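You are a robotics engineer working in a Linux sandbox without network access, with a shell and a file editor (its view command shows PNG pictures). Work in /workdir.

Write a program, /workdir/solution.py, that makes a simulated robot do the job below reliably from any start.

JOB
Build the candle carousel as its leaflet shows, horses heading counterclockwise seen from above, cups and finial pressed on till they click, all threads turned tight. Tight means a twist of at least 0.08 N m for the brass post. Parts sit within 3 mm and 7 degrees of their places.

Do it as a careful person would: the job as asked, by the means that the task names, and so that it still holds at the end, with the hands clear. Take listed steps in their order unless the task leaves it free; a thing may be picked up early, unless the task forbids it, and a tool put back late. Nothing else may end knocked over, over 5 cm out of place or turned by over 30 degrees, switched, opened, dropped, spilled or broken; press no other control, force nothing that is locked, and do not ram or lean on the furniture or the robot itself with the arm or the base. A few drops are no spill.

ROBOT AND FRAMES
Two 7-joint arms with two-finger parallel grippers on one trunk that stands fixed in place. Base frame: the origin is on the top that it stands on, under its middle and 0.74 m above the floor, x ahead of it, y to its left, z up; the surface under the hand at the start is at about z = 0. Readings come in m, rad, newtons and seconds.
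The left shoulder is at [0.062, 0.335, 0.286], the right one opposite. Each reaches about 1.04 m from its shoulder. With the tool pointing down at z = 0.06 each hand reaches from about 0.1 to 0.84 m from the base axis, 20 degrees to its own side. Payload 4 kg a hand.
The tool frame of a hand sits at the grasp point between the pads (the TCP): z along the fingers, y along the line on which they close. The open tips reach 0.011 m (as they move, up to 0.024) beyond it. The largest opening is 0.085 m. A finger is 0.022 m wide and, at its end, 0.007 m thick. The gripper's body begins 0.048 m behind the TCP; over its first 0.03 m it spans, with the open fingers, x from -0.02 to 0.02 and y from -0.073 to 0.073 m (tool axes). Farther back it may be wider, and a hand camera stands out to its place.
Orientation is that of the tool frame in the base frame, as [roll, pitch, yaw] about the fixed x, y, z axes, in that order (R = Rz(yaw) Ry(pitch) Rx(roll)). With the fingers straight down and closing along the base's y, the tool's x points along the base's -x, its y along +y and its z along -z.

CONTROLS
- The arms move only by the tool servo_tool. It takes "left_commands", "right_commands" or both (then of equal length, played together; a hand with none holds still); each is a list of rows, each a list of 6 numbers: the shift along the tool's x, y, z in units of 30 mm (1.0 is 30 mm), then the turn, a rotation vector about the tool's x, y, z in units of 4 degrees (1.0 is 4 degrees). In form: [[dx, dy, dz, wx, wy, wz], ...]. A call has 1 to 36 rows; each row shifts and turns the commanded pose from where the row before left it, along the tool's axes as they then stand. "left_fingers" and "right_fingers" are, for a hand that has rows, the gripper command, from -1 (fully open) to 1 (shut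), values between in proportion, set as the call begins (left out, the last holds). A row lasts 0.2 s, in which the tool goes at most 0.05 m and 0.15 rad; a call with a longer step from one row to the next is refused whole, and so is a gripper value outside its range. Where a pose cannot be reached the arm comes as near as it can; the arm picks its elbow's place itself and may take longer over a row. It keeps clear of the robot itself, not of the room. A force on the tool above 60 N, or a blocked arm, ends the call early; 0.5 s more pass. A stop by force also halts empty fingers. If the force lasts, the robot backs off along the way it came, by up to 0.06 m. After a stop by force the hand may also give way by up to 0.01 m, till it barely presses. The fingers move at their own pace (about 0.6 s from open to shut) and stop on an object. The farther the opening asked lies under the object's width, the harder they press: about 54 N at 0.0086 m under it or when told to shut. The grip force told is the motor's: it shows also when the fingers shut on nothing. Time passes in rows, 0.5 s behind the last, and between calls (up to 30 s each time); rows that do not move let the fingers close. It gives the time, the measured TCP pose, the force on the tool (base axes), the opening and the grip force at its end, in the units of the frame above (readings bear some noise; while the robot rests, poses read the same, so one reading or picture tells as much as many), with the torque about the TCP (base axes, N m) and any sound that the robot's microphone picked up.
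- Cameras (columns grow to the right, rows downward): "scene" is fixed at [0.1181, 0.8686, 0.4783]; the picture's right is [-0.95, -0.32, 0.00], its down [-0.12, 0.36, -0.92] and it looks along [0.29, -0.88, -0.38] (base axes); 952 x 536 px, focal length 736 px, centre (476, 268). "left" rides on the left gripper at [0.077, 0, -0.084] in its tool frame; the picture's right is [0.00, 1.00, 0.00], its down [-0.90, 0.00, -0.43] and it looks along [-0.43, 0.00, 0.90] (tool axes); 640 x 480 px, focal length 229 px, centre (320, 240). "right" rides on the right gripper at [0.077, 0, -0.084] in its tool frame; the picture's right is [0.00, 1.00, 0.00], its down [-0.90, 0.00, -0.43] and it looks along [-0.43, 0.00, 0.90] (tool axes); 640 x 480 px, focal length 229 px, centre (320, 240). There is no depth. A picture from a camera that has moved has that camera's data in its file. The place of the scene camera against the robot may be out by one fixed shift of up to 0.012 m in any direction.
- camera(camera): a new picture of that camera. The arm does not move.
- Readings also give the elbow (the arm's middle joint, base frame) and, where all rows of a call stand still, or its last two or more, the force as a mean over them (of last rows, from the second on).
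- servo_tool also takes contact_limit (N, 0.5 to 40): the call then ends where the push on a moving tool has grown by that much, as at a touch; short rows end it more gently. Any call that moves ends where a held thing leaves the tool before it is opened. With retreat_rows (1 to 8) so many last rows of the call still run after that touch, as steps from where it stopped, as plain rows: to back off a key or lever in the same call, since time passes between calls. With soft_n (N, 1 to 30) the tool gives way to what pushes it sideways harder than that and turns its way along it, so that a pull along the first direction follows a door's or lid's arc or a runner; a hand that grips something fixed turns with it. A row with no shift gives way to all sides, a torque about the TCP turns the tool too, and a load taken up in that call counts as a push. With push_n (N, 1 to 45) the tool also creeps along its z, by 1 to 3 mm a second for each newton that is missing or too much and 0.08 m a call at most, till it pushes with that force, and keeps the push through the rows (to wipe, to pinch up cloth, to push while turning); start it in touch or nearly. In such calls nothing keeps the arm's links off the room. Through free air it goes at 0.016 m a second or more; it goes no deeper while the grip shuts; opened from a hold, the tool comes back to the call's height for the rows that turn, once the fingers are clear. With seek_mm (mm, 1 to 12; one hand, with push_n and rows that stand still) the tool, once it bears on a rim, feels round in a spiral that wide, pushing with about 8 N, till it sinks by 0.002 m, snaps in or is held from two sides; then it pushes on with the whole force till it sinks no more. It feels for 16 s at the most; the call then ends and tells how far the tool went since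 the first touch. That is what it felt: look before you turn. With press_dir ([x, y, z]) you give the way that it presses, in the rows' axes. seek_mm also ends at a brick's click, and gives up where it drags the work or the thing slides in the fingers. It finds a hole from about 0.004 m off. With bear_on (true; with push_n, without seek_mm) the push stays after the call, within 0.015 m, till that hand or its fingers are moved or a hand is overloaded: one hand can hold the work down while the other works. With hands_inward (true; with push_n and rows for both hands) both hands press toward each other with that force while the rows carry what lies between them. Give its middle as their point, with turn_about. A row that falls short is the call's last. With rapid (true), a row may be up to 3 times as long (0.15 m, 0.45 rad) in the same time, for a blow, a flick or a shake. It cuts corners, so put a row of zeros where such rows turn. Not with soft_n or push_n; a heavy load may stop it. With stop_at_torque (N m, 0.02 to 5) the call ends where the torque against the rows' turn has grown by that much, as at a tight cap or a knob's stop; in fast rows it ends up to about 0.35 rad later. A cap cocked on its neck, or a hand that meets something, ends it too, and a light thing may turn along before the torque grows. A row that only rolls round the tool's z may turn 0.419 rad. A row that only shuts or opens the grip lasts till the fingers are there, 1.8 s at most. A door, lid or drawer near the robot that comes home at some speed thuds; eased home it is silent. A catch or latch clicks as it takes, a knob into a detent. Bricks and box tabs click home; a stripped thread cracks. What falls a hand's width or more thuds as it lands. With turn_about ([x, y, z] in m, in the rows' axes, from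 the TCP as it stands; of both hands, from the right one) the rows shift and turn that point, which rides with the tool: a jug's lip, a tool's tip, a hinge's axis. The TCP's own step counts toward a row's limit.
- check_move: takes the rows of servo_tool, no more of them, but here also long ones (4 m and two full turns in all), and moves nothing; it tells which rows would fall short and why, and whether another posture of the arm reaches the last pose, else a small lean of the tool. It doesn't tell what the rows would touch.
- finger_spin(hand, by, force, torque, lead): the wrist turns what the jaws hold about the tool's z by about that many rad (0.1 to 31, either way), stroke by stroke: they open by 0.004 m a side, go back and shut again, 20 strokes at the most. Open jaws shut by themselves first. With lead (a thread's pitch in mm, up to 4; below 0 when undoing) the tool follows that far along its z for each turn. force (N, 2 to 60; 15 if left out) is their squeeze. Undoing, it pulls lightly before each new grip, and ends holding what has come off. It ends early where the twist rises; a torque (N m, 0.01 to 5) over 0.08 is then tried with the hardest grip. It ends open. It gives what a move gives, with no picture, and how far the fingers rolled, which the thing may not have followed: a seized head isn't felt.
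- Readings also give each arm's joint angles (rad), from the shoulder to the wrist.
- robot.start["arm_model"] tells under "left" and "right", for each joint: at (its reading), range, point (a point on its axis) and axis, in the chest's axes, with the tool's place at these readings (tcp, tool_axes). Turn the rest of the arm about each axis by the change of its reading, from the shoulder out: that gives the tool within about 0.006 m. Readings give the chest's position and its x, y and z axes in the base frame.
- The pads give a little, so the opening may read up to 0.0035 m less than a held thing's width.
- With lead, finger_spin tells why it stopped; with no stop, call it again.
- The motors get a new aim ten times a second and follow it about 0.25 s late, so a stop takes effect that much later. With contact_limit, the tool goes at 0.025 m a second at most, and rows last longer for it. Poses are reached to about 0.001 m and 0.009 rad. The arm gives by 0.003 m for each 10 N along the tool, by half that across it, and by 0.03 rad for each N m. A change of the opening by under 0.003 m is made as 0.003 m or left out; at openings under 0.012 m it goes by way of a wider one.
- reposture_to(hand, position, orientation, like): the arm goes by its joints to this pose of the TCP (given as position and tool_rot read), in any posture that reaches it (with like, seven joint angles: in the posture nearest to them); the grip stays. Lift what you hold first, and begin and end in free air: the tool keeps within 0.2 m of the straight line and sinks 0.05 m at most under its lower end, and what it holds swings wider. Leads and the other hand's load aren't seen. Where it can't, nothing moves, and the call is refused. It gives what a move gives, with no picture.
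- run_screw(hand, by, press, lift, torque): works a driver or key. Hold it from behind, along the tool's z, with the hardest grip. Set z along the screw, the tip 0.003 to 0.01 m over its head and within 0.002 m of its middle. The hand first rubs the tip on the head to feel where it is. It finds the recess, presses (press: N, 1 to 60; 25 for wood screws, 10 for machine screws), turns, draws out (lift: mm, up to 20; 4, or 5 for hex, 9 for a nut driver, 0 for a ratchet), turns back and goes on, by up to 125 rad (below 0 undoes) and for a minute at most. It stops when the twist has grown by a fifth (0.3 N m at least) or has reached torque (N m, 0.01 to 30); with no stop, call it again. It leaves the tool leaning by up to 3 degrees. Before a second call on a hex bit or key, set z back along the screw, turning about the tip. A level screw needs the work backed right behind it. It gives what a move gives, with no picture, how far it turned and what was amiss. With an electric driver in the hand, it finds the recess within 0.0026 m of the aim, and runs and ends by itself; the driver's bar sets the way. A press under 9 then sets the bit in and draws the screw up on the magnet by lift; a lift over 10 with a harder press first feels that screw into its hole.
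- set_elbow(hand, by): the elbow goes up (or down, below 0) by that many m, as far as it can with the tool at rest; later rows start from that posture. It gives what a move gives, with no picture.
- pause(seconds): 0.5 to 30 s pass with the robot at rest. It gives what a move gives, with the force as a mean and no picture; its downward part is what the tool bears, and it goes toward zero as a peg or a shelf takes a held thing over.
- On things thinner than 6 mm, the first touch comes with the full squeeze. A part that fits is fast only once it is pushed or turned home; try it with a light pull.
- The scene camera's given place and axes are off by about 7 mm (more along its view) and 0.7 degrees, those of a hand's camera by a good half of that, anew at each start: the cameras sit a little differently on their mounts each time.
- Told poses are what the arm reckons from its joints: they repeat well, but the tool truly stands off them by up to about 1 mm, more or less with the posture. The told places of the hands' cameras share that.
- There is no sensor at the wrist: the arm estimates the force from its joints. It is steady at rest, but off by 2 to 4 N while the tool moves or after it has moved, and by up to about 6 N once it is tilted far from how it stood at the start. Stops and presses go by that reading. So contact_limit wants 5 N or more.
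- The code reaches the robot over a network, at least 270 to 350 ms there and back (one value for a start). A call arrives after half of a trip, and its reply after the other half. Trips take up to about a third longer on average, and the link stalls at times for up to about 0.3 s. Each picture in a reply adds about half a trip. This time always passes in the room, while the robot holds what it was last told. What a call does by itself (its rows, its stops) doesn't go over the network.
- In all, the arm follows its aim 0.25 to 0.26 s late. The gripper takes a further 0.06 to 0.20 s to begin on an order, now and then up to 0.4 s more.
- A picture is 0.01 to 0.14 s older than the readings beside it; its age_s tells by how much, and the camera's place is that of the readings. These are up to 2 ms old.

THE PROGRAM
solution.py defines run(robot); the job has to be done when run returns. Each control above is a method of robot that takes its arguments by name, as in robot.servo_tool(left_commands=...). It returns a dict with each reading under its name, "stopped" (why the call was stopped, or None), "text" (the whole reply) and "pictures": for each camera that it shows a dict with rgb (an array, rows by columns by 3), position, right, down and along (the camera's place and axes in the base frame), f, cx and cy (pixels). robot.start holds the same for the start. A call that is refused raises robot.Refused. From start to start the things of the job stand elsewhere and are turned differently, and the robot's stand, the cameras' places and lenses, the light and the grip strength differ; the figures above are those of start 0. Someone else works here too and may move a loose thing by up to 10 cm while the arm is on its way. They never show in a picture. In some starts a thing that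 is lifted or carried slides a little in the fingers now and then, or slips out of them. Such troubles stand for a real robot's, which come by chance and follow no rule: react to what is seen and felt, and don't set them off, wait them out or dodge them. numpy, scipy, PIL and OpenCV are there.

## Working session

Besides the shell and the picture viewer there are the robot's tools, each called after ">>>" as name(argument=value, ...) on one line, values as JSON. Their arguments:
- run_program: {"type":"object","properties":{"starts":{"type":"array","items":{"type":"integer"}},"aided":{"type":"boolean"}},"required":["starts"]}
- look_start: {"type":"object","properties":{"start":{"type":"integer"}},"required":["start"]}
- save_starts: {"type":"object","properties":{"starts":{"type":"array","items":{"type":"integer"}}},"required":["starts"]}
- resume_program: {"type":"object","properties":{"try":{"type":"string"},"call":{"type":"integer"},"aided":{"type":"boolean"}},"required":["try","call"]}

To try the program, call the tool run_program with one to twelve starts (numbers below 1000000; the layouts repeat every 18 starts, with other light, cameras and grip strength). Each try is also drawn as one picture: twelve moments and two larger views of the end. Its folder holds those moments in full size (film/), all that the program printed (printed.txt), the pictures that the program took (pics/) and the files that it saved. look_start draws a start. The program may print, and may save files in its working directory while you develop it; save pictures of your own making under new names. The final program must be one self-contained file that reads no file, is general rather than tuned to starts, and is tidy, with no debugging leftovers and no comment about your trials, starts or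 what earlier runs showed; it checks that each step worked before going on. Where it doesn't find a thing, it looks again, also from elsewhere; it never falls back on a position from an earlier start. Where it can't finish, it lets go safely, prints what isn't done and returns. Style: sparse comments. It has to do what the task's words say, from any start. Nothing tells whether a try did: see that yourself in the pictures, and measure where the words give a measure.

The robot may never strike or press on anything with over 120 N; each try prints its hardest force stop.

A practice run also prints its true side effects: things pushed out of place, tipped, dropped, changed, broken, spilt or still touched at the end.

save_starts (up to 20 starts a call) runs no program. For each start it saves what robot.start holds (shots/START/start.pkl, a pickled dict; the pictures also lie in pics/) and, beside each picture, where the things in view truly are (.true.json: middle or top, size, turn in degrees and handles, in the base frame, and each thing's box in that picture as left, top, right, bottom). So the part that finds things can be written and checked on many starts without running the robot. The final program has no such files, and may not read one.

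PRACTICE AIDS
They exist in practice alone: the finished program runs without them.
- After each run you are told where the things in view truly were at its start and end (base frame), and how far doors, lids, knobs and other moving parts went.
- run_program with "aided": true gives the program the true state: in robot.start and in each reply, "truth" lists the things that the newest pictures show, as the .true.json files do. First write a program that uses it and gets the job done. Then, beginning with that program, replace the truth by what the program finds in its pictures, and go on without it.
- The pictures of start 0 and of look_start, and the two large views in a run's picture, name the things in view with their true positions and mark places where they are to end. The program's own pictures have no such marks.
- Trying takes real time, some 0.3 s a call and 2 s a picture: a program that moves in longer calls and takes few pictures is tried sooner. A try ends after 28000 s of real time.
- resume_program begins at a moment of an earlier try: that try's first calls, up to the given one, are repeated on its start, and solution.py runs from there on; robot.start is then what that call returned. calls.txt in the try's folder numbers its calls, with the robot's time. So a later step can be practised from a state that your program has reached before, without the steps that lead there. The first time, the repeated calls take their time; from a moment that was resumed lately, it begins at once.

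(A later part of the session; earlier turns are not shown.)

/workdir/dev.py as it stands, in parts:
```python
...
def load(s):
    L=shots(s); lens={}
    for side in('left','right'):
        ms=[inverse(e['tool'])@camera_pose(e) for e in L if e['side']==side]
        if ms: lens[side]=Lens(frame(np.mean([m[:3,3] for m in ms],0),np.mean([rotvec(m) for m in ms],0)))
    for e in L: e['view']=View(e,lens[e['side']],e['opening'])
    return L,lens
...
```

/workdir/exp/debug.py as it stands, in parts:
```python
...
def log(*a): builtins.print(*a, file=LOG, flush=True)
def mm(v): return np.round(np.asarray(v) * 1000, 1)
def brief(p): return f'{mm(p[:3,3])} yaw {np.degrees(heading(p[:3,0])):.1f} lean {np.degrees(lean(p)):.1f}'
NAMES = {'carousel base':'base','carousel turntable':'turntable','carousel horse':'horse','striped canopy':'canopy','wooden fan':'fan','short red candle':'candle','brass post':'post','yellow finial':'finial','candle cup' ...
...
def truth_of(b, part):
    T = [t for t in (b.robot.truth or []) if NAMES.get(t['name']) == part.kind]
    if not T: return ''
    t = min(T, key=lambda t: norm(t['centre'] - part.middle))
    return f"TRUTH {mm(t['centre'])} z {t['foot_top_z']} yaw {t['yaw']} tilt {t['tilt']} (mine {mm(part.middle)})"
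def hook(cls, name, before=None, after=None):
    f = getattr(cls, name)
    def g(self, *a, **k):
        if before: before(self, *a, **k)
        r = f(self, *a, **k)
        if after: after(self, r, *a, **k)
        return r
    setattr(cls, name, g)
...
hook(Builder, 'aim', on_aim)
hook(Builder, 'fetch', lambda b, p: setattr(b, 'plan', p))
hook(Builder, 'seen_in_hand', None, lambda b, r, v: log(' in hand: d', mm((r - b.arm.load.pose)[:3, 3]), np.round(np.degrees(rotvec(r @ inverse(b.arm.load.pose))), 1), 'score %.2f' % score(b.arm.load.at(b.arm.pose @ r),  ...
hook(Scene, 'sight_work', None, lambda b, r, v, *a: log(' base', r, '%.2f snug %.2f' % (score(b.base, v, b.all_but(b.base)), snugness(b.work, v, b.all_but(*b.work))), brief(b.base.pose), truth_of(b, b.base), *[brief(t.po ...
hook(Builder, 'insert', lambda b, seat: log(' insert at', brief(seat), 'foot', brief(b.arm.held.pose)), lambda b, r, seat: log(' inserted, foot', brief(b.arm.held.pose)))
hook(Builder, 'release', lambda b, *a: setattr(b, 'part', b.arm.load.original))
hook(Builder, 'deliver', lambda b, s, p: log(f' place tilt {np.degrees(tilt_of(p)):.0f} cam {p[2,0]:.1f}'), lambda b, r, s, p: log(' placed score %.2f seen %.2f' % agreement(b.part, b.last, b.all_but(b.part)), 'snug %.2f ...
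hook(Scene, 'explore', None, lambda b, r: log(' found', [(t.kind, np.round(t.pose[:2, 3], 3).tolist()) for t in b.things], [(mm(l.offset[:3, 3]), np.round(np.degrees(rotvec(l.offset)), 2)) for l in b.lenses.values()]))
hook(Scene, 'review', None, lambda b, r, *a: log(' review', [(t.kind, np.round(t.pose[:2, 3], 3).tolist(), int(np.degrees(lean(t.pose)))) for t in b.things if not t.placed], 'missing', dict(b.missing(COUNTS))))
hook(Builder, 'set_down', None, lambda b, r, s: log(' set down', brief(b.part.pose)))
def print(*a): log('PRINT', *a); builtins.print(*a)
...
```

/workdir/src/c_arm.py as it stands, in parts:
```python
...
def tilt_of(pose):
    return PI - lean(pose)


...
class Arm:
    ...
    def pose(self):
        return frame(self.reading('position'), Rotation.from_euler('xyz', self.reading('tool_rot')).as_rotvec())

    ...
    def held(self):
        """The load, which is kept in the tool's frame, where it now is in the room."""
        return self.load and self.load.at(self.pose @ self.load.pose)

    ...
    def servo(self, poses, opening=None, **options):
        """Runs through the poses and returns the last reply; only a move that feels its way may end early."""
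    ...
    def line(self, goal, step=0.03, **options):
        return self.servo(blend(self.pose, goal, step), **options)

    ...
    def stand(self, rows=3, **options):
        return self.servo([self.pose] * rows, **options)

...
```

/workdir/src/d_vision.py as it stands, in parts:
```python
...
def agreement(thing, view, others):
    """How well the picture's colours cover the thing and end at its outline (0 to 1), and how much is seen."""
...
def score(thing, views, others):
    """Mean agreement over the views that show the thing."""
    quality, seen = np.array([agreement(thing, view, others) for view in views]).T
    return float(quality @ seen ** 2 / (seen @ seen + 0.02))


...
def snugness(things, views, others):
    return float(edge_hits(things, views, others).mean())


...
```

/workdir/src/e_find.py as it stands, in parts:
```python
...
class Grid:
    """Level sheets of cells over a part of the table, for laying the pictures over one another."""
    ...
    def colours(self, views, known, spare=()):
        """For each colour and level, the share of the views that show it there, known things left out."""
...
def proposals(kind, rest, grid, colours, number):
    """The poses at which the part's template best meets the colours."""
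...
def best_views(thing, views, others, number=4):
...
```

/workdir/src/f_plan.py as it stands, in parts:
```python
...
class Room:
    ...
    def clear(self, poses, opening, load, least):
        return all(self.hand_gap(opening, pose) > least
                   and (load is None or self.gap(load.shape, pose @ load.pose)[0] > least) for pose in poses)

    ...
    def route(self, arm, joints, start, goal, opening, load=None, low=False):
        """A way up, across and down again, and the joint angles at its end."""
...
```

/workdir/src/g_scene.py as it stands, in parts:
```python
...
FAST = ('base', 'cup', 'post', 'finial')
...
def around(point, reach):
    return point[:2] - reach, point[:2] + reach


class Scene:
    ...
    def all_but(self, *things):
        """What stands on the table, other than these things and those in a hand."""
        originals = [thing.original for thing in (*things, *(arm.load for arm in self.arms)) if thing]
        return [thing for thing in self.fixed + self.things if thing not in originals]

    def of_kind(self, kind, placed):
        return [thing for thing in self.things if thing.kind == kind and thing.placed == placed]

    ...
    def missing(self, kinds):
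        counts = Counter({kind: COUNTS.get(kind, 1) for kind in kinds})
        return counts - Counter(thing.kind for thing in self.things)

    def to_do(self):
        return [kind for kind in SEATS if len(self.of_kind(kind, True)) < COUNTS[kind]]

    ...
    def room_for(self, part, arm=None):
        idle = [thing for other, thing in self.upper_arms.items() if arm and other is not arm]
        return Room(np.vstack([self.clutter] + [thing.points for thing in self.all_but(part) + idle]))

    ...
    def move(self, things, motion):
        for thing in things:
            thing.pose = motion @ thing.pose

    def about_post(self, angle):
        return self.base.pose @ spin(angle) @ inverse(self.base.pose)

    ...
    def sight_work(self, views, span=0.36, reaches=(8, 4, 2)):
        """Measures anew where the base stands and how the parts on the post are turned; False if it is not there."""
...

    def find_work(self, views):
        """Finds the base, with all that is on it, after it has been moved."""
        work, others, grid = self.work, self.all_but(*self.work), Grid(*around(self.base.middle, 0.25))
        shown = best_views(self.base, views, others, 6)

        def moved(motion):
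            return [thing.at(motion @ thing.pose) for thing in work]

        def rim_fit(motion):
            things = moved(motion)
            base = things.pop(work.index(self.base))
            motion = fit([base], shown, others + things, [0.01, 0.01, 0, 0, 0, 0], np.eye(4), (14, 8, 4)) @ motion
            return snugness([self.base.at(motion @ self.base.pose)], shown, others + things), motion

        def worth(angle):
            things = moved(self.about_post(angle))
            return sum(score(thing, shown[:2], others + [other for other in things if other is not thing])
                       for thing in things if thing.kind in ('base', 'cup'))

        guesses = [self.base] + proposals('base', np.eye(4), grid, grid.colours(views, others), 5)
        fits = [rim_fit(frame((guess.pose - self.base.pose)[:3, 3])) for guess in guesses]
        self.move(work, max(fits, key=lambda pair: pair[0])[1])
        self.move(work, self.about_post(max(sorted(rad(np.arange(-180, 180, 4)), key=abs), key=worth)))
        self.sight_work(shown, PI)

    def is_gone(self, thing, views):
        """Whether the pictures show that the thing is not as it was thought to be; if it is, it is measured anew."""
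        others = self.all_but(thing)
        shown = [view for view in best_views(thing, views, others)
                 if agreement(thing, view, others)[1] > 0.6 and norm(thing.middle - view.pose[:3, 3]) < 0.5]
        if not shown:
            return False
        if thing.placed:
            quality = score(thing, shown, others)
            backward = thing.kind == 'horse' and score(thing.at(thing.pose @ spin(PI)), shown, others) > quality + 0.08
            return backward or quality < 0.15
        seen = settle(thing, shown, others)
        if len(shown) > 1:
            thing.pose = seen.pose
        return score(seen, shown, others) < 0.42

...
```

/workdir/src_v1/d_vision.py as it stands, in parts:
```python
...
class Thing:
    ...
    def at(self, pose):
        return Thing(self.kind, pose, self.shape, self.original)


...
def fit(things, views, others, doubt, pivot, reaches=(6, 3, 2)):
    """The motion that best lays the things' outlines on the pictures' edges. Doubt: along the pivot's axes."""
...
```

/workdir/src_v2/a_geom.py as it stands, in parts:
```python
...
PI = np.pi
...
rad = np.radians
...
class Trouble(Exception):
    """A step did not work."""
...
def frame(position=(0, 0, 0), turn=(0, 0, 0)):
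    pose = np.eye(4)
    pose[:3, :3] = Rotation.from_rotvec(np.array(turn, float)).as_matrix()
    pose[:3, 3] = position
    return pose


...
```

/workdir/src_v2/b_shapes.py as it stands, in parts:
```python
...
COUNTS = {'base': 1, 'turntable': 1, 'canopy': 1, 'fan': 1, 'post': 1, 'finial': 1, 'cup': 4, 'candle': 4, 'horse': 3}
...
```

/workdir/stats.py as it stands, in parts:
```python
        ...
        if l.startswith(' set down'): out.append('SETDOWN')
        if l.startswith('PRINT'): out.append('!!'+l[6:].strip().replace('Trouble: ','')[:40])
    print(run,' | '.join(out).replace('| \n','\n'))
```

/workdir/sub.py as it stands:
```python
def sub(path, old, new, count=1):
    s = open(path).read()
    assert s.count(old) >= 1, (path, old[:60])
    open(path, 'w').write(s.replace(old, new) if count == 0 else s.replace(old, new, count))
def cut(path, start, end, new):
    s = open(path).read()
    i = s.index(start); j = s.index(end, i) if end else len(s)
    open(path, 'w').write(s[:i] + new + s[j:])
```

```bash
cd /workdir && export OMP_NUM_THREADS=1 OPENBLAS_NUM_THREADS=1 && python - <<'EOF'
from sub import *
cut('src/g_scene.py', "    def find_work(self", "    def is_gone(self", '''    def find_work(self, views):
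        """Finds the base, with all that is on it, after it has been moved."""
        work, others, grid = self.work, self.all_but(*self.work), Grid(*around(self.base.middle, 0.25))

        def rim_fit(guess):
            motion = frame((guess.pose - self.base.pose)[:3, 3])
            base, shown = self.base.at(motion @ self.base.pose), best_views(guess, views, others)
            rest = others + [thing.at(motion @ thing.pose) for thing in work if thing is not self.base]
            nudge = fit([base], shown, rest, [0.01, 0.01, 0, 0, 0, 0], np.eye(4), (14, 8, 4))
            return snugness([base.at(nudge @ base.pose)], shown, rest), nudge @ motion, shown

        def worth(angle):
            things = [thing.at(self.about_post(angle) @ thing.pose) for thing in work]
            return sum(score(thing, shown[:2], others + [other for other in things if other is not thing])
                       for thing in things if thing.kind in ('base', 'cup')) - 0.02 * abs(angle)

        guesses = [self.base] + proposals('base', np.eye(4), grid, grid.colours(views, others), 5)
        _, motion, shown = max(map(rim_fit, guesses), key=lambda found: found[0])
        self.move(work, motion)
        self.move(work, self.about_post(max(rad(np.arange(-180, 180, 4)), key=worth)))
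        self.sight_work(shown, PI)

''')
sub('exp/debug.py', "hook(Builder, 'fetch', lambda b, p: setattr(b, 'plan', p))", "hook(Builder, 'come_down', lambda b, p: setattr(b, 'plan', p))")
cut('exp/debug.py', "hook(Scene, 'sight_work'", "hook(Builder, 'insert'", '''def fast_snug(b, v):
    fast = [t for t in b.work if t.kind in FAST]; return snugness(fast, v, b.all_but(*fast))
hook(Scene, 'sight_work', None, lambda b, r, v, *a: log(' base', r, 'snug %.2f' % fast_snug(b, v), brief(b.base.pose), truth_of(b, b.base), *[brief(t.pose) + truth_of(b, t) for t in b.of_kind('turntable', True) if 'horse' in b.to_do()]))
hook(Scene, 'find_work', lambda b, v: log('NOTE find_work'))
hook(Builder, 'drag', lambda b, p: log('NOTE drag', p.kind))
hook(Builder, 'turn_turntable', lambda b, p: log('NOTE turn'))
hook(Scene, 'is_gone', None, lambda b, r, t, v: r and log('NOTE gone', t.kind, t.placed, brief(t.pose)))
''')
cut('exp/debug.py', "hook(Scene, 'review'", "hook(Builder, 'set_down'", '''def on_review(b, r, *a):
    for t in r: log('NOTE found', t.kind, 'PLACED' * t.placed, brief(t.pose), truth_of(b, t))
    log(' review', 'missing', dict(b.missing(COUNTS)), [(t['name'], t['centre'], t['tilt']) for t in b.robot.truth or [] if NAMES.get(t['name']) in b.missing(COUNTS)])
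hook(Scene, 'review', None, on_review)
''')
sub('exp/debug.py', "hook(Builder, 'deliver', lambda b, s, p: log(f' place tilt {np.degrees(tilt_of(p)):.0f} cam {p[2,0]:.1f}'), lambda b, r, s, p: log(' placed score %.2f seen %.2f' % agreement(b.part, b.last, b.all_but(b.part)), 'snug %.2f' % snugness([b.part], [b.last], b.all_but(b.part)), truth_of(b, b.part)))",
 "hook(Builder, 'deliver', lambda b, s, p: log(f' place tilt {np.degrees(tilt_of(p)):.0f} cam {p[2,0]:.1f}'), lambda b, r, s, p: log(' placed score %.2f seen %.2f' % agreement(b.part, b.last, b.all_but(b.part)), truth_of(b, b.part)))")
sub('exp/debug.py', "hook(Builder, 'seen_in_hand', None, lambda b, r, v: log(' in hand: d', mm((r - b.arm.load.pose)[:3, 3]),", "hook(Builder, 'seen_in_hand', None, lambda b, r, v: log(' in hand: d', mm((r - b.arm.load.pose)[:3, 3]), 'world', mm(b.arm.pose[:3, :3] @ (r - getattr(b, 'reference', r))[:3, 3]),")
sub('stats.py', "        if l.startswith('PRINT')", "        if l.startswith('NOTE'): out.append('*'+l[5:].strip()[:150].replace('  ',' '))\n        if l.startswith('Traceback'): out.append('CRASH')\n        if l.startswith('PRINT')")
EOF
cat > exp/drops.py <<'EOF'


import zlib
DROP_KINDS, DROP_RATE, DROP_MOST = DROPCONF
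_rng = {}
_travel = Scene.travel
def travel(b, arm, goal, opening=None):
    st = _rng.setdefault('s', dict(r=np.random.default_rng(zlib.crc32(b.robot.start['pictures']['left']['rgb'].tobytes())), n=0, kinds=set()))
    r = st['r']
    if arm.load and arm.load.kind in DROP_KINDS and arm.load.kind not in st['kinds'] and st['n'] < DROP_MOST and r.random() < DROP_RATE:
        st['n'] += 1; st['kinds'].add(arm.load.kind)
        path, _ = b.room_for(None, arm).route(arm, arm.joints, arm.pose, goal, arm.opening, arm.load, True)
        if path:
            k = int(r.random() ** 2 * len(path)) + 1
            arm.servo(path[:k] + path[k - 1:k])
            tipped = arm.pose @ frame(turn=r.normal(0, 0.15, 3))
            if b.room_for(None, arm).clear([tipped], arm.opening, arm.load, 0.004): arm.line(tipped)
            log('NOTE DROP', arm.load.kind, f'{k}/{len(path)}', brief(arm.held.pose))
            arm.stand(opening=arm.width + 0.012)
            raise Trouble('dropped')
    return _travel(b, arm, goal, opening)
Scene.travel = travel
EOF
./build.sh exp/debug.py && python t14.py 020_start19 2>&1 | head -4
```

```text
020_start19 [228, 230, 232, 234] 8 [-0.5  2. ] -0.6 /1 11s
020_start19 [228, 230, 232, 234] 8 [-0.5  2. ] -90.6 /1 10s
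020_start19 [312, 314, 316, 318] 9 [-0.4  0.5] -0.3 /-0 10s
020_start19 [312, 314, 316, 318] 9 [-0.4  0.4] 89.8 /-28 10s
```

>>> run_program(starts=[37,40,41,42,43,44,46,47,48,49,50,51], aided=true)

```text
start 37: the program ran to its end; ended at 1292 s after 438 calls; force stops 0; side effects: none; picture: runs/021_start37/film.png
truly, at the start (base frame, m): carousel base middle [0.333, 0.17, 0.016], turned -90.0 degrees; carousel turntable middle [0.31, 0.395, 0.067], turned -77.0 degrees; carousel horse middle [0.225, 0.528, 0.029], turned -10.0 degrees; carousel horse middle [0.309, 0.603, 0.029], turned 155.0 degrees; striped canopy middle [0.459, 0.388, 0.021], turned -98.0 degrees; wooden fan middle [0.433, -0.055, 0.013], turned -80.0 degrees; short red candle middle [0.177, -0.124, 0.027], turned -155.0 degrees; short red candle middle [0.181, 0.002, 0.027], turned 85.0 degrees; short red candle middle [0.212, -0.079, 0.027], turned -65.0 degrees; short red candle middle [0.105, 0.072, 0.027], turned -65.0 degrees; brass post middle [0.426, 0.502, 0.086], turned -1.0 degrees; yellow finial middle [0.491, 0.283, 0.012], turned 38.0 degrees; candle cup middle [0.236, 0.023, 0.013], turned 121.0 degrees; candle cup middle [0.102, -0.078, 0.013], turned -82.0 degrees; candle cup middle [0.074, 0.126, 0.013], turned 52.0 degrees; candle block middle [0.296, -0.065, 0.008], turned -90.0 degrees
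truly, at the end (base frame, m): carousel base middle [0.336, 0.169, 0.016], turned -92.0 degrees; carousel turntable middle [0.336, 0.169, 0.103], turned -134.0 degrees; carousel horse middle [0.327, 0.132, 0.069], turned -14.0 degrees; carousel horse middle [0.308, 0.197, 0.069], turned -135.0 degrees; carousel horse middle [0.374, 0.181, 0.069], turned 106.0 degrees; striped canopy middle [0.336, 0.17, 0.127], turned -62.0 degrees; wooden fan middle [0.336, 0.169, 0.161], turned 163.0 degrees; short red candle middle [0.274, 0.112, 0.061], turned 67.0 degrees; short red candle middle [0.279, 0.231, 0.061], turned -175.0 degrees; short red candle middle [0.398, 0.226, 0.061], turned -31.0 degrees; short red candle middle [0.393, 0.108, 0.061], turned -142.0 degrees; brass post middle [0.336, 0.169, 0.108], turned -147.0 degrees; yellow finial middle [0.336, 0.169, 0.205], turned -153.0 degrees; candle cup middle [0.274, 0.112, 0.035], turned -46.0 degrees; candle cup middle [0.398, 0.226, 0.035], turned 142.0 degrees; candle cup middle [0.279, 0.231, 0.035], turned 84.0 degrees
The carousel is built.

start 40: the simulator could not run this start; take another

start 41: the program ran to its end; ended at 1407 s after 462 calls; force stops 0; side effects: none; picture: runs/021_start41/film.png
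truly, at the start (base frame, m): carousel base middle [0.335, -0.142, 0.016], turned -89.0 degrees; carousel turntable middle [0.24, 0.066, 0.067], turned -92.0 degrees; carousel horse middle [0.104, 0.21, 0.029], turned -150.0 degrees; carousel horse middle [0.369, 0.287, 0.029], turned 93.0 degrees; carousel horse middle [0.525, 0.234, 0.029], turned -67.0 degrees; striped canopy middle [0.483, 0.05, 0.021], turned -90.0 degrees; wooden fan middle [0.447, -0.349, 0.013], turned -90.0 degrees; short red candle middle [0.183, -0.063, 0.027], turned 134.0 degrees; short red candle middle [0.187, -0.536, 0.027], turned 112.0 degrees; short red candle middle [0.204, -0.447, 0.027], turned -75.0 degrees; short red candle middle [0.36, -0.488, 0.027], turned 99.0 degrees; brass post middle [0.446, 0.207, 0.086], turned 7.0 degrees; yellow finial middle [0.351, 0.079, 0.012], turned 156.0 degrees; candle cup middle [0.17, -0.316, 0.013], turned 92.0 degrees; candle cup middle [0.136, -0.245, 0.013], turned -91.0 degrees; candle cup middle [0.155, -0.188, 0.013], turned 31.0 degrees
truly, at the end (base frame, m): carousel base middle [0.333, -0.141, 0.016], turned -90.0 degrees; carousel turntable middle [0.334, -0.141, 0.103], turned -12.0 degrees; carousel horse middle [0.305, -0.115, 0.069], turned -131.0 degrees; carousel horse middle [0.371, -0.129, 0.069], turned 108.0 degrees; carousel horse middle [0.326, -0.18, 0.069], turned -13.0 degrees; striped canopy middle [0.333, -0.142, 0.127], turned -135.0 degrees; wooden fan middle [0.334, -0.141, 0.161], turned -30.0 degrees; short red candle middle [0.274, -0.082, 0.061], turned 59.0 degrees; short red candle middle [0.393, -0.082, 0.061], turned -173.0 degrees; short red candle middle [0.273, -0.201, 0.061], turned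 15.0 degrees; short red candle middle [0.392, -0.2, 0.061], turned 23.0 degrees; brass post middle [0.333, -0.141, 0.108], turned -142.0 degrees; yellow finial middle [0.333, -0.141, 0.205], turned -73.0 degrees; candle cup middle [0.392, -0.082, 0.035], turned 161.0 degrees; candle cup middle [0.274, -0.082, 0.035], turned 137.0 degrees; candle cup middle [0.274, -0.201, 0.035], turned 59.0 degrees
Trouble: the horse does not go in
The carousel is built.

start 42: the simulator could not run this start; take another

start 43: the simulator could not run this start; take another

start 44: the program ran to its end; ended at 1247 s after 433 calls; force stops 0; side effects: none; picture: runs/021_start44/film.png
truly, at the start (base frame, m): carousel base middle [0.333, 0.07, 0.016], turned -90.0 degrees; carousel turntable middle [0.293, 0.27, 0.067], turned -65.0 degrees; carousel horse middle [0.235, 0.411, 0.029], turned -170.0 degrees; carousel horse middle [0.177, 0.384, 0.029], turned 120.0 degrees; striped canopy middle [0.483, 0.25, 0.021], turned -90.0 degrees; wooden fan middle [0.433, -0.155, 0.013], turned -80.0 degrees; short red candle middle [0.181, -0.141, 0.027], turned -158.0 degrees; short red candle middle [0.093, -0.103, 0.027], turned 139.0 degrees; short red candle middle [0.122, 0.021, 0.027], turned -138.0 degrees; brass post middle [0.428, 0.423, 0.086], turned 27.0 degrees; yellow finial middle [0.399, 0.232, 0.012], turned 97.0 degrees; candle cup middle [0.489, 0.083, 0.013], turned -159.0 degrees; candle cup middle [0.093, 0.089, 0.013], turned -97.0 degrees; candle cup middle [0.235, -0.107, 0.013], turned 167.0 degrees; candle cup middle [0.168, -0.224, 0.013], turned -101.0 degrees; carousel leaflet middle [0.65, 0.096, 0.133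], turned -91.0 degrees
truly, at the end (base frame, m): carousel base middle [0.336, 0.071, 0.016], turned -93.0 degrees; carousel turntable middle [0.335, 0.071, 0.103], turned 25.0 degrees; carousel horse middle [0.352, 0.035, 0.069], turned 25.0 degrees; carousel horse middle [0.358, 0.103, 0.069], turned 145.0 degrees; striped canopy middle [0.335, 0.071, 0.127], turned 102.0 degrees; wooden fan middle [0.336, 0.07, 0.161], turned -77.0 degrees; short red candle middle [0.399, 0.126, 0.061], turned -131.0 degrees; short red candle middle [0.28, 0.133, 0.061], turned -77.0 degrees; short red candle middle [0.391, 0.007, 0.061], turned 144.0 degrees; brass post middle [0.336, 0.071, 0.108], turned -126.0 degrees; yellow finial middle [0.336, 0.071, 0.205], turned -169.0 degrees; candle cup middle [0.391, 0.008, 0.035], turned 163.0 degrees; candle cup middle [0.28, 0.134, 0.035], turned -143.0 degrees; candle cup middle [0.399, 0.126, 0.035], turned 104.0 degrees; fountain base middle [0.333, -0.63, 0.054], turned -90.0 degrees; steel tower middle [0.443, -0.445, 0.066], turned -90.0 degrees
The carousel is built.

start 46: the program ran to its end; ended at 1602 s after 534 calls; force stops 0; side effects: none; picture: runs/021_start46/film.png
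truly, at the start (base frame, m): carousel base middle [0.321, 0.066, 0.016], turned -90.0 degrees; carousel turntable middle [0.249, 0.292, 0.067], turned 122.0 degrees; carousel horse middle [0.162, 0.151, 0.029], turned -125.0 degrees; carousel horse middle [0.317, 0.444, 0.029], turned 81.0 degrees; carousel horse middle [0.563, 0.402, 0.029], turned -162.0 degrees; striped canopy middle [0.483, 0.25, 0.021], turned -90.0 degrees; wooden fan middle [0.433, -0.155, 0.013], turned -80.0 degrees; short red candle middle [0.183, 0.006, 0.027], turned 155.0 degrees; short red candle middle [0.513, 0.068, 0.027], turned -107.0 degrees; short red candle middle [0.109, -0.191, 0.027], turned 175.0 degrees; short red candle middle [0.13, 0.03, 0.027], turned 103.0 degrees; brass post middle [0.503, 0.367, 0.086], turned 5.0 degrees; yellow finial middle [0.414, 0.369, 0.012], turned 11.0 degrees; candle cup middle [0.229, -0.124, 0.013], turned -124.0 degrees; candle cup middle [0.189, -0.27, 0.013], turned -46.0 degrees; candle cup middle [0.225, -0.199, 0.013], turned -127.0 degrees
truly, at the end (base frame, m): carousel base middle [0.315, 0.053, 0.016], turned -86.0 degrees; carousel turntable middle [0.315, 0.053, 0.103], turned 127.0 degrees; carousel horse middle [0.32, 0.014, 0.069], turned 5.0 degrees; carousel horse middle [0.347, 0.076, 0.069], turned 127.0 degrees; carousel horse middle [0.279, 0.068, 0.069], turned -114.0 degrees; striped canopy middle [0.315, 0.053, 0.127], turned 49.0 degrees; wooden fan middle [0.315, 0.053, 0.161], turned 124.0 degrees; short red candle middle [0.378, -0.002, 0.061], turned 158.0 degrees; short red candle middle [0.259, -0.01, 0.061], turned 107.0 degrees; short red candle middle [0.37, 0.116, 0.061], turned -166.0 degrees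; short red candle middle [0.251, 0.109, 0.061], turned 33.0 degrees; brass post middle [0.315, 0.053, 0.108], turned -138.0 degrees; yellow finial middle [0.315, 0.053, 0.205], turned -56.0 degrees; candle cup middle [0.251, 0.108, 0.035], turned 131.0 degrees; candle cup middle [0.378, -0.002, 0.035], turned -168.0 degrees; candle cup middle [0.37, 0.116, 0.035], turned 168.0 degrees
Trouble: the turntable does not go in
Trouble: the turntable does not go in
Trouble: the turntable does not go in
The carousel is built.

start 47: the program ran to its end; ended at 1287 s after 429 calls; force stops 0; side effects: none; picture: runs/021_start47/film.png
truly, at the start (base frame, m): carousel base middle [0.357, -0.033, 0.016], turned 91.0 degrees; carousel turntable middle [0.285, 0.188, 0.067], turned -44.0 degrees; carousel horse middle [0.52, 0.277, 0.029], turned 7.0 degrees; carousel horse middle [0.301, 0.341, 0.029], turned -169.0 degrees; carousel horse middle [0.084, 0.052, 0.029], turned 132.0 degrees; striped canopy middle [0.474, 0.151, 0.021], turned -88.0 degrees; wooden fan middle [0.416, -0.257, 0.013], turned -83.0 degrees; short red candle middle [0.116, -0.029, 0.027], turned 125.0 degrees; short red candle middle [0.19, -0.135, 0.027], turned 106.0 degrees; short red candle middle [0.227, -0.159, 0.027], turned 176.0 degrees; short red candle middle [0.188, -0.269, 0.027], turned -10.0 degrees; brass post middle [0.425, 0.332, 0.086], turned 5.0 degrees; yellow finial middle [0.41, 0.251, 0.012], turned -12.0 degrees; candle cup middle [0.142, 0.029, 0.013], turned -77.0 degrees; candle cup middle [0.176, -0.364, 0.013], turned 21.0 degrees; carousel leaflet middle [0.642, 0.0, 0.133], turned -90.0 degrees
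truly, at the end (base frame, m): carousel base middle [0.352, -0.035, 0.016], turned 87.0 degrees; carousel turntable middle [0.352, -0.034, 0.103], turned 12.0 degrees; carousel horse middle [0.382, -0.008, 0.069], turned 131.0 degrees; carousel horse middle [0.315, -0.022, 0.069], turned -108.0 degrees; carousel horse middle [0.36, -0.073, 0.069], turned 13.0 degrees; striped canopy middle [0.352, -0.034, 0.127], turned -3.0 degrees; wooden fan middle [0.352, -0.035, 0.161], turned -93.0 degrees; short red candle middle [0.289, -0.091, 0.061], turned -28.0 degrees; short red candle middle [0.296, 0.028, 0.061], turned 27.0 degrees; short red candle middle [0.415, 0.021, 0.061], turned -173.0 degrees; short red candle middle [0.408, -0.098, 0.061], turned -13.0 degrees; brass post middle [0.352, -0.035, 0.108], turned -145.0 degrees; yellow finial middle [0.352, -0.035, 0.205], turned -63.0 degrees; candle cup middle [0.408, -0.097, 0.035], turned -14.0 degrees; candle cup middle [0.289, -0.091, 0.035], turned -176.0 degrees; candle cup middle [0.296, 0.028, 0.035], turned -64.0 degrees
The carousel is built.

start 48: the program ran to its end; ended at 771 s after 250 calls; force stops 0; side effects: none; picture: runs/021_start48/film.png
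truly, at the start (base frame, m): carousel base middle [0.333, 0.27, 0.016], turned -90.0 degrees; carousel turntable middle [0.337, 0.482, 0.067], turned 179.0 degrees; carousel horse middle [0.287, 0.583, 0.029], turned -54.0 degrees; carousel horse middle [0.391, 0.612, 0.029], turned -103.0 degrees; carousel horse middle [0.503, 0.28, 0.029], turned -90.0 degrees; striped canopy middle [0.483, 0.45, 0.021], turned -90.0 degrees; wooden fan middle [0.433, 0.045, 0.013], turned -80.0 degrees; short red candle middle [0.5, 0.213, 0.027], turned -76.0 degrees; short red candle middle [0.106, 0.139, 0.027], turned 5.0 degrees; short red candle middle [0.225, 0.108, 0.027], turned -20.0 degrees; brass post middle [0.53, 0.564, 0.086], turned -12.0 degrees; yellow finial middle [0.464, 0.587, 0.012], turned 5.0 degrees; candle cup middle [0.187, 0.352, 0.013], turned -50.0 degrees; candle cup middle [0.06, 0.16, 0.013], turned -102.0 degrees; candle cup middle [0.186, 0.23, 0.013], turned 7.0 degrees; candle cup middle [0.096, 0.004, 0.013], turned 177.0 degrees
truly, at the end (base frame, m): carousel base middle [0.332, 0.267, 0.016], turned -91.0 degrees; carousel turntable middle [0.337, 0.482, 0.067], turned 179.0 degrees; carousel horse middle [0.287, 0.583, 0.029], turned -54.0 degrees; carousel horse middle [0.391, 0.612, 0.029], turned -103.0 degrees; carousel horse middle [0.503, 0.28, 0.029], turned -90.0 degrees; striped canopy middle [0.483, 0.45, 0.021], turned -90.0 degrees; wooden fan middle [0.433, 0.045, 0.013], turned -80.0 degrees; short red candle middle [0.5, 0.213, 0.027], turned -76.0 degrees; short red candle middle [0.106, 0.139, 0.027], turned 5.0 degrees; short red candle middle [0.225, 0.108, 0.027], turned -20.0 degrees; short red candle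 middle [0.093, 0.247, 0.027], turned 50.0 degrees; brass post middle [0.53, 0.564, 0.086], turned -12.0 degrees; yellow finial middle [0.464, 0.587, 0.012], turned 5.0 degrees; candle cup middle [0.274, 0.328, 0.035], turned -66.0 degrees; candle cup middle [0.391, 0.207, 0.035], turned -133.0 degrees; candle cup middle [0.272, 0.209, 0.035], turned 24.0 degrees
Trouble: the cup is not where it was
Trouble: the cup is not where it was
Trouble: the cup is not where it was
Trouble: the cup is not where it was
Trouble: the cup is not where it was
Trouble: the cup is not where it was
Trouble: the cup is not where it was
Trouble: the cup is not where it was
Not done: cup, post, turntable, horse, candle, canopy, fan, finial

start 49: the program did not end by itself; ended at 176 s after 74 calls; force stops 0; side effects: none; picture: runs/021_start49/film.png
truly, at the start (base frame, m): carousel base middle [0.333, 0.07, 0.016], turned -90.0 degrees; carousel turntable middle [0.279, 0.308, 0.067], turned -31.0 degrees; carousel horse middle [0.384, 0.391, 0.029], turned 78.0 degrees; carousel horse middle [0.386, 0.502, 0.029], turned -64.0 degrees; striped canopy middle [0.483, 0.25, 0.021], turned -90.0 degrees; wooden fan middle [0.433, -0.155, 0.013], turned -80.0 degrees; short red candle middle [0.508, -0.022, 0.027], turned 100.0 degrees; short red candle middle [0.158, 0.077, 0.027], turned -155.0 degrees; short red candle middle [0.171, -0.285, 0.027], turned 12.0 degrees; short red candle middle [0.286, -0.289, 0.027], turned -84.0 degrees; brass post middle [0.463, 0.435, 0.086], turned 18.0 degrees; yellow finial middle [0.474, 0.369, 0.012], turned 63.0 degrees; candle cup middle [0.116, 0.017, 0.013], turned -173.0 degrees; candle cup middle [0.159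, -0.117, 0.013], turned 177.0 degrees; candle cup middle [0.17, -0.034, 0.013], turned 80.0 degrees; carousel leaflet middle [0.642, 0.085, 0.133], turned -90.0 degrees
truly, at the end (base frame, m): carousel base middle [0.333, 0.07, 0.016], turned -90.0 degrees; carousel turntable middle [0.279, 0.308, 0.067], turned -31.0 degrees; carousel horse middle [0.139, 0.159, 0.029], turned 71.0 degrees; carousel horse middle [0.384, 0.391, 0.029], turned 78.0 degrees; carousel horse middle [0.386, 0.502, 0.029], turned -64.0 degrees; striped canopy middle [0.483, 0.25, 0.021], turned -90.0 degrees; wooden fan middle [0.433, -0.155, 0.013], turned -80.0 degrees; short red candle middle [0.508, -0.022, 0.027], turned 100.0 degrees; short red candle middle [0.158, 0.077, 0.027], turned -155.0 degrees; short red candle middle [0.171, -0.285, 0.027], turned 12.0 degrees; short red candle middle [0.286, -0.289, 0.027], turned -84.0 degrees; brass post middle [0.463, 0.435, 0.086], turned 18.0 degrees; yellow finial middle [0.474, 0.369, 0.012], turned 63.0 degrees; candle cup middle [0.034, -0.115, 0.013], turned -168.0 degrees; candle cup middle [0.116, 0.017, 0.013], turned -173.0 degrees; candle cup middle [0.159, -0.117, 0.013], turned 177.0 degrees

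start 50: the simulator could not run this start; take another

start 51: the simulator could not run this start; take another
```

```bash
cd /workdir; free -m; ls runs | grep 021; cat runs/021_start49/printed.txt | tail -5; tail -5 runs/021_start49/log.txt | cut -c1-250; tail -3 runs/021_start49/calls.txt | cut -c1-200; cat /sys/fs/cgroup/memory.max /sys/fs/cgroup/memory.events 2>/dev/null; grep -h "end real" runs/021*/log.txt
```

```text
               total        used        free      shared  buff/cache   available
Mem:            3984         348        3589          13         270        3636
Swap:              0           0           0
021_start37
021_start40
021_start41
021_start42
021_start43
021_start44
021_start46
021_start47
021_start48
021_start49
021_start50
021_start51
  #70 servo right=17 fingers=-1.0 t163 [332.8  69.8 129.8] F [ 1. -0.  2.] w85.2  
  #71 camera right
  #72 servo right=17 fingers=-1.0 t168 [333.   70.  129.8] F [-0. -1.  1.] w85.2  
  #73 camera right
  #74 servo right=28 t176 [ 308.7 -580.7  354.9] F [ 2. -0. -0.] w85.2  
72 167.9 s servo_tool
73 168.7 s camera
74 175.7 s servo_tool
end real 2112
end real 2391
end real 2080
end real 2536
end real 2071
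end real 1379
```

```bash
cd /workdir && python stats.py 021_start41 021_start46 021_start48 | cut -c1-420
```

```text
021_start41 
 cup | l0/0 | hov0.86 0.77 | hand ? | B0.79 0,1 | snap35 | B0.84 0,0 | pl 0.89 1.00 
 cup | l0/0 | hov0.88 0.78 | hand 1,1,0 | B0.75 0,0 | snap35 | B0.79 1,1 | pl 0.89 1.00 
 cup | l10/10 | hov0.82 0.85 | hand -0,1,1 | B0.83 0,0 | snap25 | B0.85 1,1 | pl 0.88 1.00 
 cup | l10/10 | hov0.86 0.68 | hand -1,0,1 | B0.85 1,0 | snap35 | B0.86 0,1 | pl 0.90 1.00 
 post | l0/0 | hov0.86 0.78 | hand -0,0,0 | B0.83 -0,1 | B0.81 1,0 | pl 0.69 1.00 
 turn | l0/0 | hov0.91 0.96 | hand -1,0,-1 | B0.84 0,-0 | B0.74 1,1 | pl 0.87 0.96 
 hors | l30/30 | hov0.68 0.74 -0.42 | hand 0,0,-0 | B0.88 1,1 | SEEK | SEEK | SEEK | !!the horse does not go in | B0.91 1,0 
 hors | B0.89 1,1 | SEEK | B0.87 1,1 | pl 0.76 1.00 
 hors | r30/30 | hov0.42 0.72 0.08 | hand 1,-1,1 | B0.86 -1,0 | SEEK | B0.85 -2,-0 | pl 0.78 1.00 
 hors | r30/30 | hov0.58 0.59 0.54 | hand 1,0,0 | B0.81 -1,-0 | B0.82 -1,-0 | pl 0.52 0.92 | B0.79 -1,-0 
 cand | l0/0 | hov0.79 0.72 | hand 1,-1,1 | B0.82 1,0 | SEEK | B0.87 1,0 | pl 0.81 0.86 
 cand | r0/0 | hov0.80 0.74 | hand 1,-0,2 | B0.82 -0,-1 | SEEK | B0.79 -0,-0 | pl 0.80 0.87 
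 cand | r10/10 | hov0.81 0.72 | hand 0,-0,1 | B0.79 -0,-0 | SEEK | B0.77 -1,-0 | pl 0.83 0.84 
 cand | l20/20 | hov0.79 0.64 | hand 0,0,0 | B0.83 1,1 | B0.76 1,1 | pl 0.79 0.92 
 cano | l0/0 | hov0.79 0.87 | hand 1,0,-0 | B0.86 1,1 | B0.83 0,1 | pl 0.69 0.91 
 fan | r0/0 | hov0.79 0.94 | hand 1,-0,1 | B0.80 -1,-0 | B0.77 -1,0 | pl 0.77 0.92 
 fini | r48/40 | hov0.87 0.86 | hand 1,-1,-1 | B0.77 -1,0 | SEEK | snap45 | B0.81 -2,1 | pl 0.82 1.00 | B0.83 -1,0 | !!The carousel is built.
021_start46 
 cup | l0/0 | hov0.83 0.82 | hand 0,-0,1 | B0.71 0,-1 | snap35 | B0.81 0,-0 | pl 0.90 1.00 
 cup | l0/0 | hov0.87 0.87 | hand ? | B0.83 1,0 | snap45 | B0.87 0,0 | pl 0.85 1.00 
 cup | l0/0 | hov0.87 0.84 | hand 0,0,1 | B0.76 0,0 | SEEK | snap35 | B0.73 0,-0 | pl 0.81 1.00 
 cup | r0/0 | hov0.90 0.84 | hand -0,1,0 | B0.85 -2,-0 | SEEK | snap35 | B0.88 -1,1 | pl 0.92 1.00 
 post | l0/0 | hov0.88 0.78 | hand 0,1,-0 | B0.87 -0,0 | B0.84 1,-0 | pl 0.73 1.00 
 turn | r10/10 | hov0.84 0.95 | hand -0,-0,-6 | B0.86 -1,1 | SEEK | SEEK | SEEK | !!the turntable does not go in | B0.92 -2,-1 
 turn | B0.86 -2,-0 | SEEK | SEEK | SEEK | !!the turntable does not go in | B0.91 -1,0 
 turn | B0.87 -1,1 | SEEK | SEEK | SEEK | !!the turntable does not go in | B0.93 -2,0 
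 turn | SETDOWN 
 turn | r10/10 | hov0.87 0.96 | hand -2,-0,-0 | B0.86 -2,0 | B0.90 -1,0 | pl 0.91 0.96 
 hors | r30/30 | hov0.71 0.72 -0.24 | hand -1,0,-0 | B0.88 -1,0 | B0.87 -2,-0 | pl 0.80 1.00 
 hors | r30/30 | hov0.59 0.63 -0.52 | hand -0,-0,0 | B0.90 -0,-1 | SEEK | B0.86 -0,-0 | pl 0.48 0.92 
 hors | l40/40 | hov0.71 0.65 -0.02 | hand 1,1,-1 | B0.79 1,0 | B0.83 1,0 | pl 0.72 1.00 | B0.81 1,0 
 cand | l0/0 | hov0.79 0.61 | hand 0,0,0 | B0.88 1,-0 | B0.86 0,-0 | pl 0.74 0.86 
 cand | r0/0 | hov0.80 0.71 | hand -1,0,1 | B0.88 -0,-0 | B0.85 -1,-0 | pl 0.77 0.86 
 cand | l0/0 | hov0.77 0.69 | hand 1,1,1 | B0.81 1,-0 | B0.79 1,-0 | pl 0.76 0.86 
 cand | r0/0 | hov0.74 0.61 | hand -1,0,1 | B0.83 -0,0 | B0.84 -1,0 | pl 0.75 0.86 
 cano | l0/0 | hov0.78 0.85 | hand 1,1,0 | B0.89 1,0 | B0.87 1,0 | pl 0.71 0.90 
 fan | l0/0 | hov0.81 0.96 | hand 0,0,1 | B0.76 1,0 | B0.84 1,0 | pl 0.81 0.94 
 fini | r38/50 | hov0.92 0.88 | hand -0,0,1 | B0.69 -1,0 | snap25 | B0.80 -2,0 | pl 0.86 1.00 | B0.86 -1,-0 | !!The carousel is built.
021_start48 
 cup | r0/0 | hov0.86 0.87 | hand -0,0,0 | B0.75 -0,-0 | snap45 | B0.81 -0,-0 | pl 0.80 1.00 
 cup | r0/0 | hov0.82 0.87 | hand -0,0,0 | B0.80 -0,0 | snap35 | B0.84 -0,0 | pl 0.86 1.00 
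 cup | r10/10 | hov0.91 0.80 | hand -0,1,-1 | B0.85 -0,1 | snap25 | B0.90 -1,-0 | pl 0.94 1.00 
 cup | l10/10 | !!the cup is not where it was | B0.76 1,0 
 cup | l10/10 | !!the cup is not where it was | B0.76 1,1 
 cup | l10/10 | !!the cup is not where it was | B0.75 1,0 
 cup | l10/10 | !!the cup is not where it was | B0.75 1,0 
 cup | l10/10 | !!the cup is not where it was | B0.75 1,1 
 cup | l10/10 | !!the cup is not where it was | B0.74 1,0 
 cup | l10/10 | !!the cup is not where it was | B0.76 1,0 
 cup | l10/10 | !!the cup is not where it was | B0.75 1,0 | !!Not done: cup, post, turntable, horse, c
```

```bash
cd /workdir && dmesg 2>/dev/null | tail -3; cat runs/021_start40/printed.txt | tail -3; tail -2 runs/021_start40/log.txt | cut -c1-150; tail -1 runs/021_start42/log.txt runs/021_start43/log.txt runs/021_start50/log.txt runs/021_start51/log.txt | cut -c1-150; grep -n -A12 "== cup" runs/021_start48/log.txt | sed -n 40,56p | cut -c1-200; awk '/== horse/{n++} n==1' runs/021_start41/log.txt | cut -c1-220 | head -40
```

```text
  #36 camera right
  #37 servo right=10 fingers=-1.0 t73 [ 240.6 -259.3  300.5] F [-1.  1. -0.] w85.3  
146-  #124 servo right=6 t401 [196.  317.   89.8] F [ 0.  3. -0.] w20.9  
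147- fetched [187.  352.3   0. ] yaw 0.0 lean 0.0 TRUTH [186. 352.  13.] z [0.0, 0.026] yaw -50.0 tilt 0 (mine [187.  352.3  13. ])
--
167:== cup state138 real 1101
168- plan left charge 2.09 part [94.7  3.7  0. ] yaw 0.0 lean 0.0 tilts 10/10 cam 0.2 w 0.0208
169-  #140 servo left=19 fingers=0.134 t439 [356.9 166.8 266. ] F [-1. -1. -0.] w36.7  
170-  #141 servo left=18 fingers=0.134 t444 [97.7  2.2 89.2] F [-1.  1. -0.] w36.7  
171-  #142 camera left
172-PRINT Trouble: the cup is not where it was
173-  #143 servo left=9 fingers=-1.0 t448 [ 98.8   2.9 300.9] F [-3. -2.  1.] w85.3  
174-  #144 camera left
175-  #145 servo left=15 fingers=-1.0 t453 [ 54.1 -53.1 279.1] F [-1. -1. -1.] w85.3  
176-  #146 camera left
177-  #147 servo left=13 fingers=-1.0 t457 [151.9 -41.3 230.1] F [-2. -1. -0.] w85.3  
178-  #148 camera left
179-  #149 servo left=13 fingers=-1.0 t462 [141.7  56.7 230.2] F [-2. -2.  0.] w85.3  
--
== horse state202 real 1394
 plan left charge 4.97 part [524.7 233.6   0. ] yaw -67.2 lean 0.0 tilts 30/30 cam 0.5 w 0.012
  #204 servo left=22 fingers=0.341 t641 [516.8 249.9 106.4] F [-2. -1.  0.] w26.5  
  #205 camera left
  #206 servo left=9 contact_limit=9 t645 [517.8 250.7  54.1] F [-3. -0.  1.] w26.5  
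 hover score 0.68 snug 0.74  flipped -0.42 TRUTH [525. 234.  29.] z [0.0, 0.057] yaw -67.0 tilt 0 (mine [524.6 233.6  28.5])
  #207 servo left=2 t647 [516.9 251.4  49.7] F [-2. -0.  1.] w26.5  
  #208 servo left=3 fingers=0.92 t649 [517.1 251.5  49.8] F [-2. -0.  1.] w11.9  
  #209 camera left
 in hand: d [-1.3  1.1 -2.1] world [-19.1  43.6  61.3] [ 0.  -4.1  0. ] score 0.67 TRUTH [524. 234.  29.] z [0.0, 0.058] yaw -67.0 tilt 1 (mine [524.9 233.7  28.5])
  #210 servo left=5 t652 [517.4 251.7 105.3] F [-2. -2.  1.] w11.9  
 fetched [524.5 234.    0. ] yaw -67.2 lean 0.0 TRUTH [524. 234.  29.] z [0.0, 0.058] yaw -67.0 tilt 1 (mine [524.6 233.6  28.5])
 place tilt 30 cam 0.5
  #213 servo left=30 t661 [436.7  -5.3 108.7] F [-2. -1.  1.] w11.9  
  #214 servo left=29 t668 [ 303.2 -172.4  112.5] F [-2.  0.  1.] w11.9  
  #215 camera left
 in hand: d [-1.   0.8 -0.5] world [ 1.1 -0.  -1.2] [ 0.  -0.3 -0. ] score 0.67 TRUTH [ 322. -177.   91.] z [0.063, 0.12] yaw -14.0 tilt 1 (mine [ 322.  -177.    91.1])
 base True snug 0.88 [ 330.6 -140.4    0. ] yaw 0.6 lean 0.0 TRUTH [ 332. -139.   16.] z [0.0, 0.032] yaw -89.0 tilt 0 (mine [ 330.6 -140.4   16. ]) [ 330.6 -140.2   36. ] yaw 69.4 lean 0.0TRUTH [ 332. -139.  103.] z [0.
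  #216 servo left=7 t673 [ 288.2 -151.1  101.7] F [-2. -0.  0.] w11.9  
 insert at [ 300.4 -165.    40. ] yaw -50.6 lean 0.0 foot [ 300.3 -165.5   51.8] yaw -50.5 lean 0.2
  #217 servo left=8 contact_limit=6 t675 [ 288.5 -151.3   98.3] F [-2.  0.  2.] w11.9 stopped in row 5 (left hand): the force on the tool changed by as much 
  #218 servo left=5 push_n=8 seek_mm=3 t693 [ 285.5 -152.3   98. ] F [ 1. -0.  9.] w11.9  {'the left tool went since the first touch': [-0.0029, -0.0002, -0.0001]}
  #219 servo left=7 contact_limit=6 t695 [ 285.5 -151.6   98. ] F [-2. -0.  3.] w11.9 stopped in row 4 (left hand): the force on the tool changed by as much 
  #220 servo left=5 push_n=8 seek_mm=3 t712 [ 281.7 -152.5   97.8] F [ 0. -0.  9.] w11.9  {'the left tool went since the first touch': [-0.003, -0.0007, -0.0001]}
  #221 servo left=7 contact_limit=6 t714 [ 280.8 -151.9   98. ] F [-2. -0.  2.] w11.9 stopped in row 4 (left hand): the force on the tool changed by as much 
  #222 servo left=5 push_n=8 seek_mm=3 t732 [ 278.1 -152.9   97.8] F [ 1.  0. 10.] w11.9  {'the left tool went since the first touch': [-0.0031, -0.0005, 0.0]}
PRINT Trouble: the horse does not go in
  #223 servo left=3 fingers=0.92 t734 [ 278.  -152.7   97.8] F [ 0.  1. 10.] w11.9  
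  #224 servo left=3 t736 [ 276.  -151.1  104.9] F [-2.  1.  0.] w11.9  
  #225 servo left=6 t738 [ 302.4 -172.9  117.5] F [-2. -2.  1.] w11.9  
  #227 servo left=24 t745 [ 375.7 -174.7  205.7] F [ 0. -0.  2.] w11.9  
  #228 servo left=23 t751 [ 446.3 -172.4  300.4] F [-1.  0.  2.] w11.9  
  #229 camera left
  #231 servo left=23 t758 [361.2 -24.5 299.7] F [-1. -1.  2.] w11.9  
  #232 camera left
  #234 servo left=29 t767 [ 215.1 -110.2  299.7] F [-2. -0.  0.] w11.9  
  #235 camera left
  #237 servo left=23 t774 [ 300.1 -256.1  300.8] F [-2. -2.  1.] w11.9  
  #238 camera left
 base True snug 0.91 [ 331.2 -140.2    0. ] yaw 0.6 lean 0.0 TRUTH [ 332. -140.   16.] z [0.0, 0.032] yaw -89.0 tilt 0 (mine [ 331.2 -140.2   16. ]) [ 331.2 -140.5   36. ] yaw 107.8 lean 0.0TRUTH [ 332. -140.  103.] z [0tail: option used in invalid context -- 1
```

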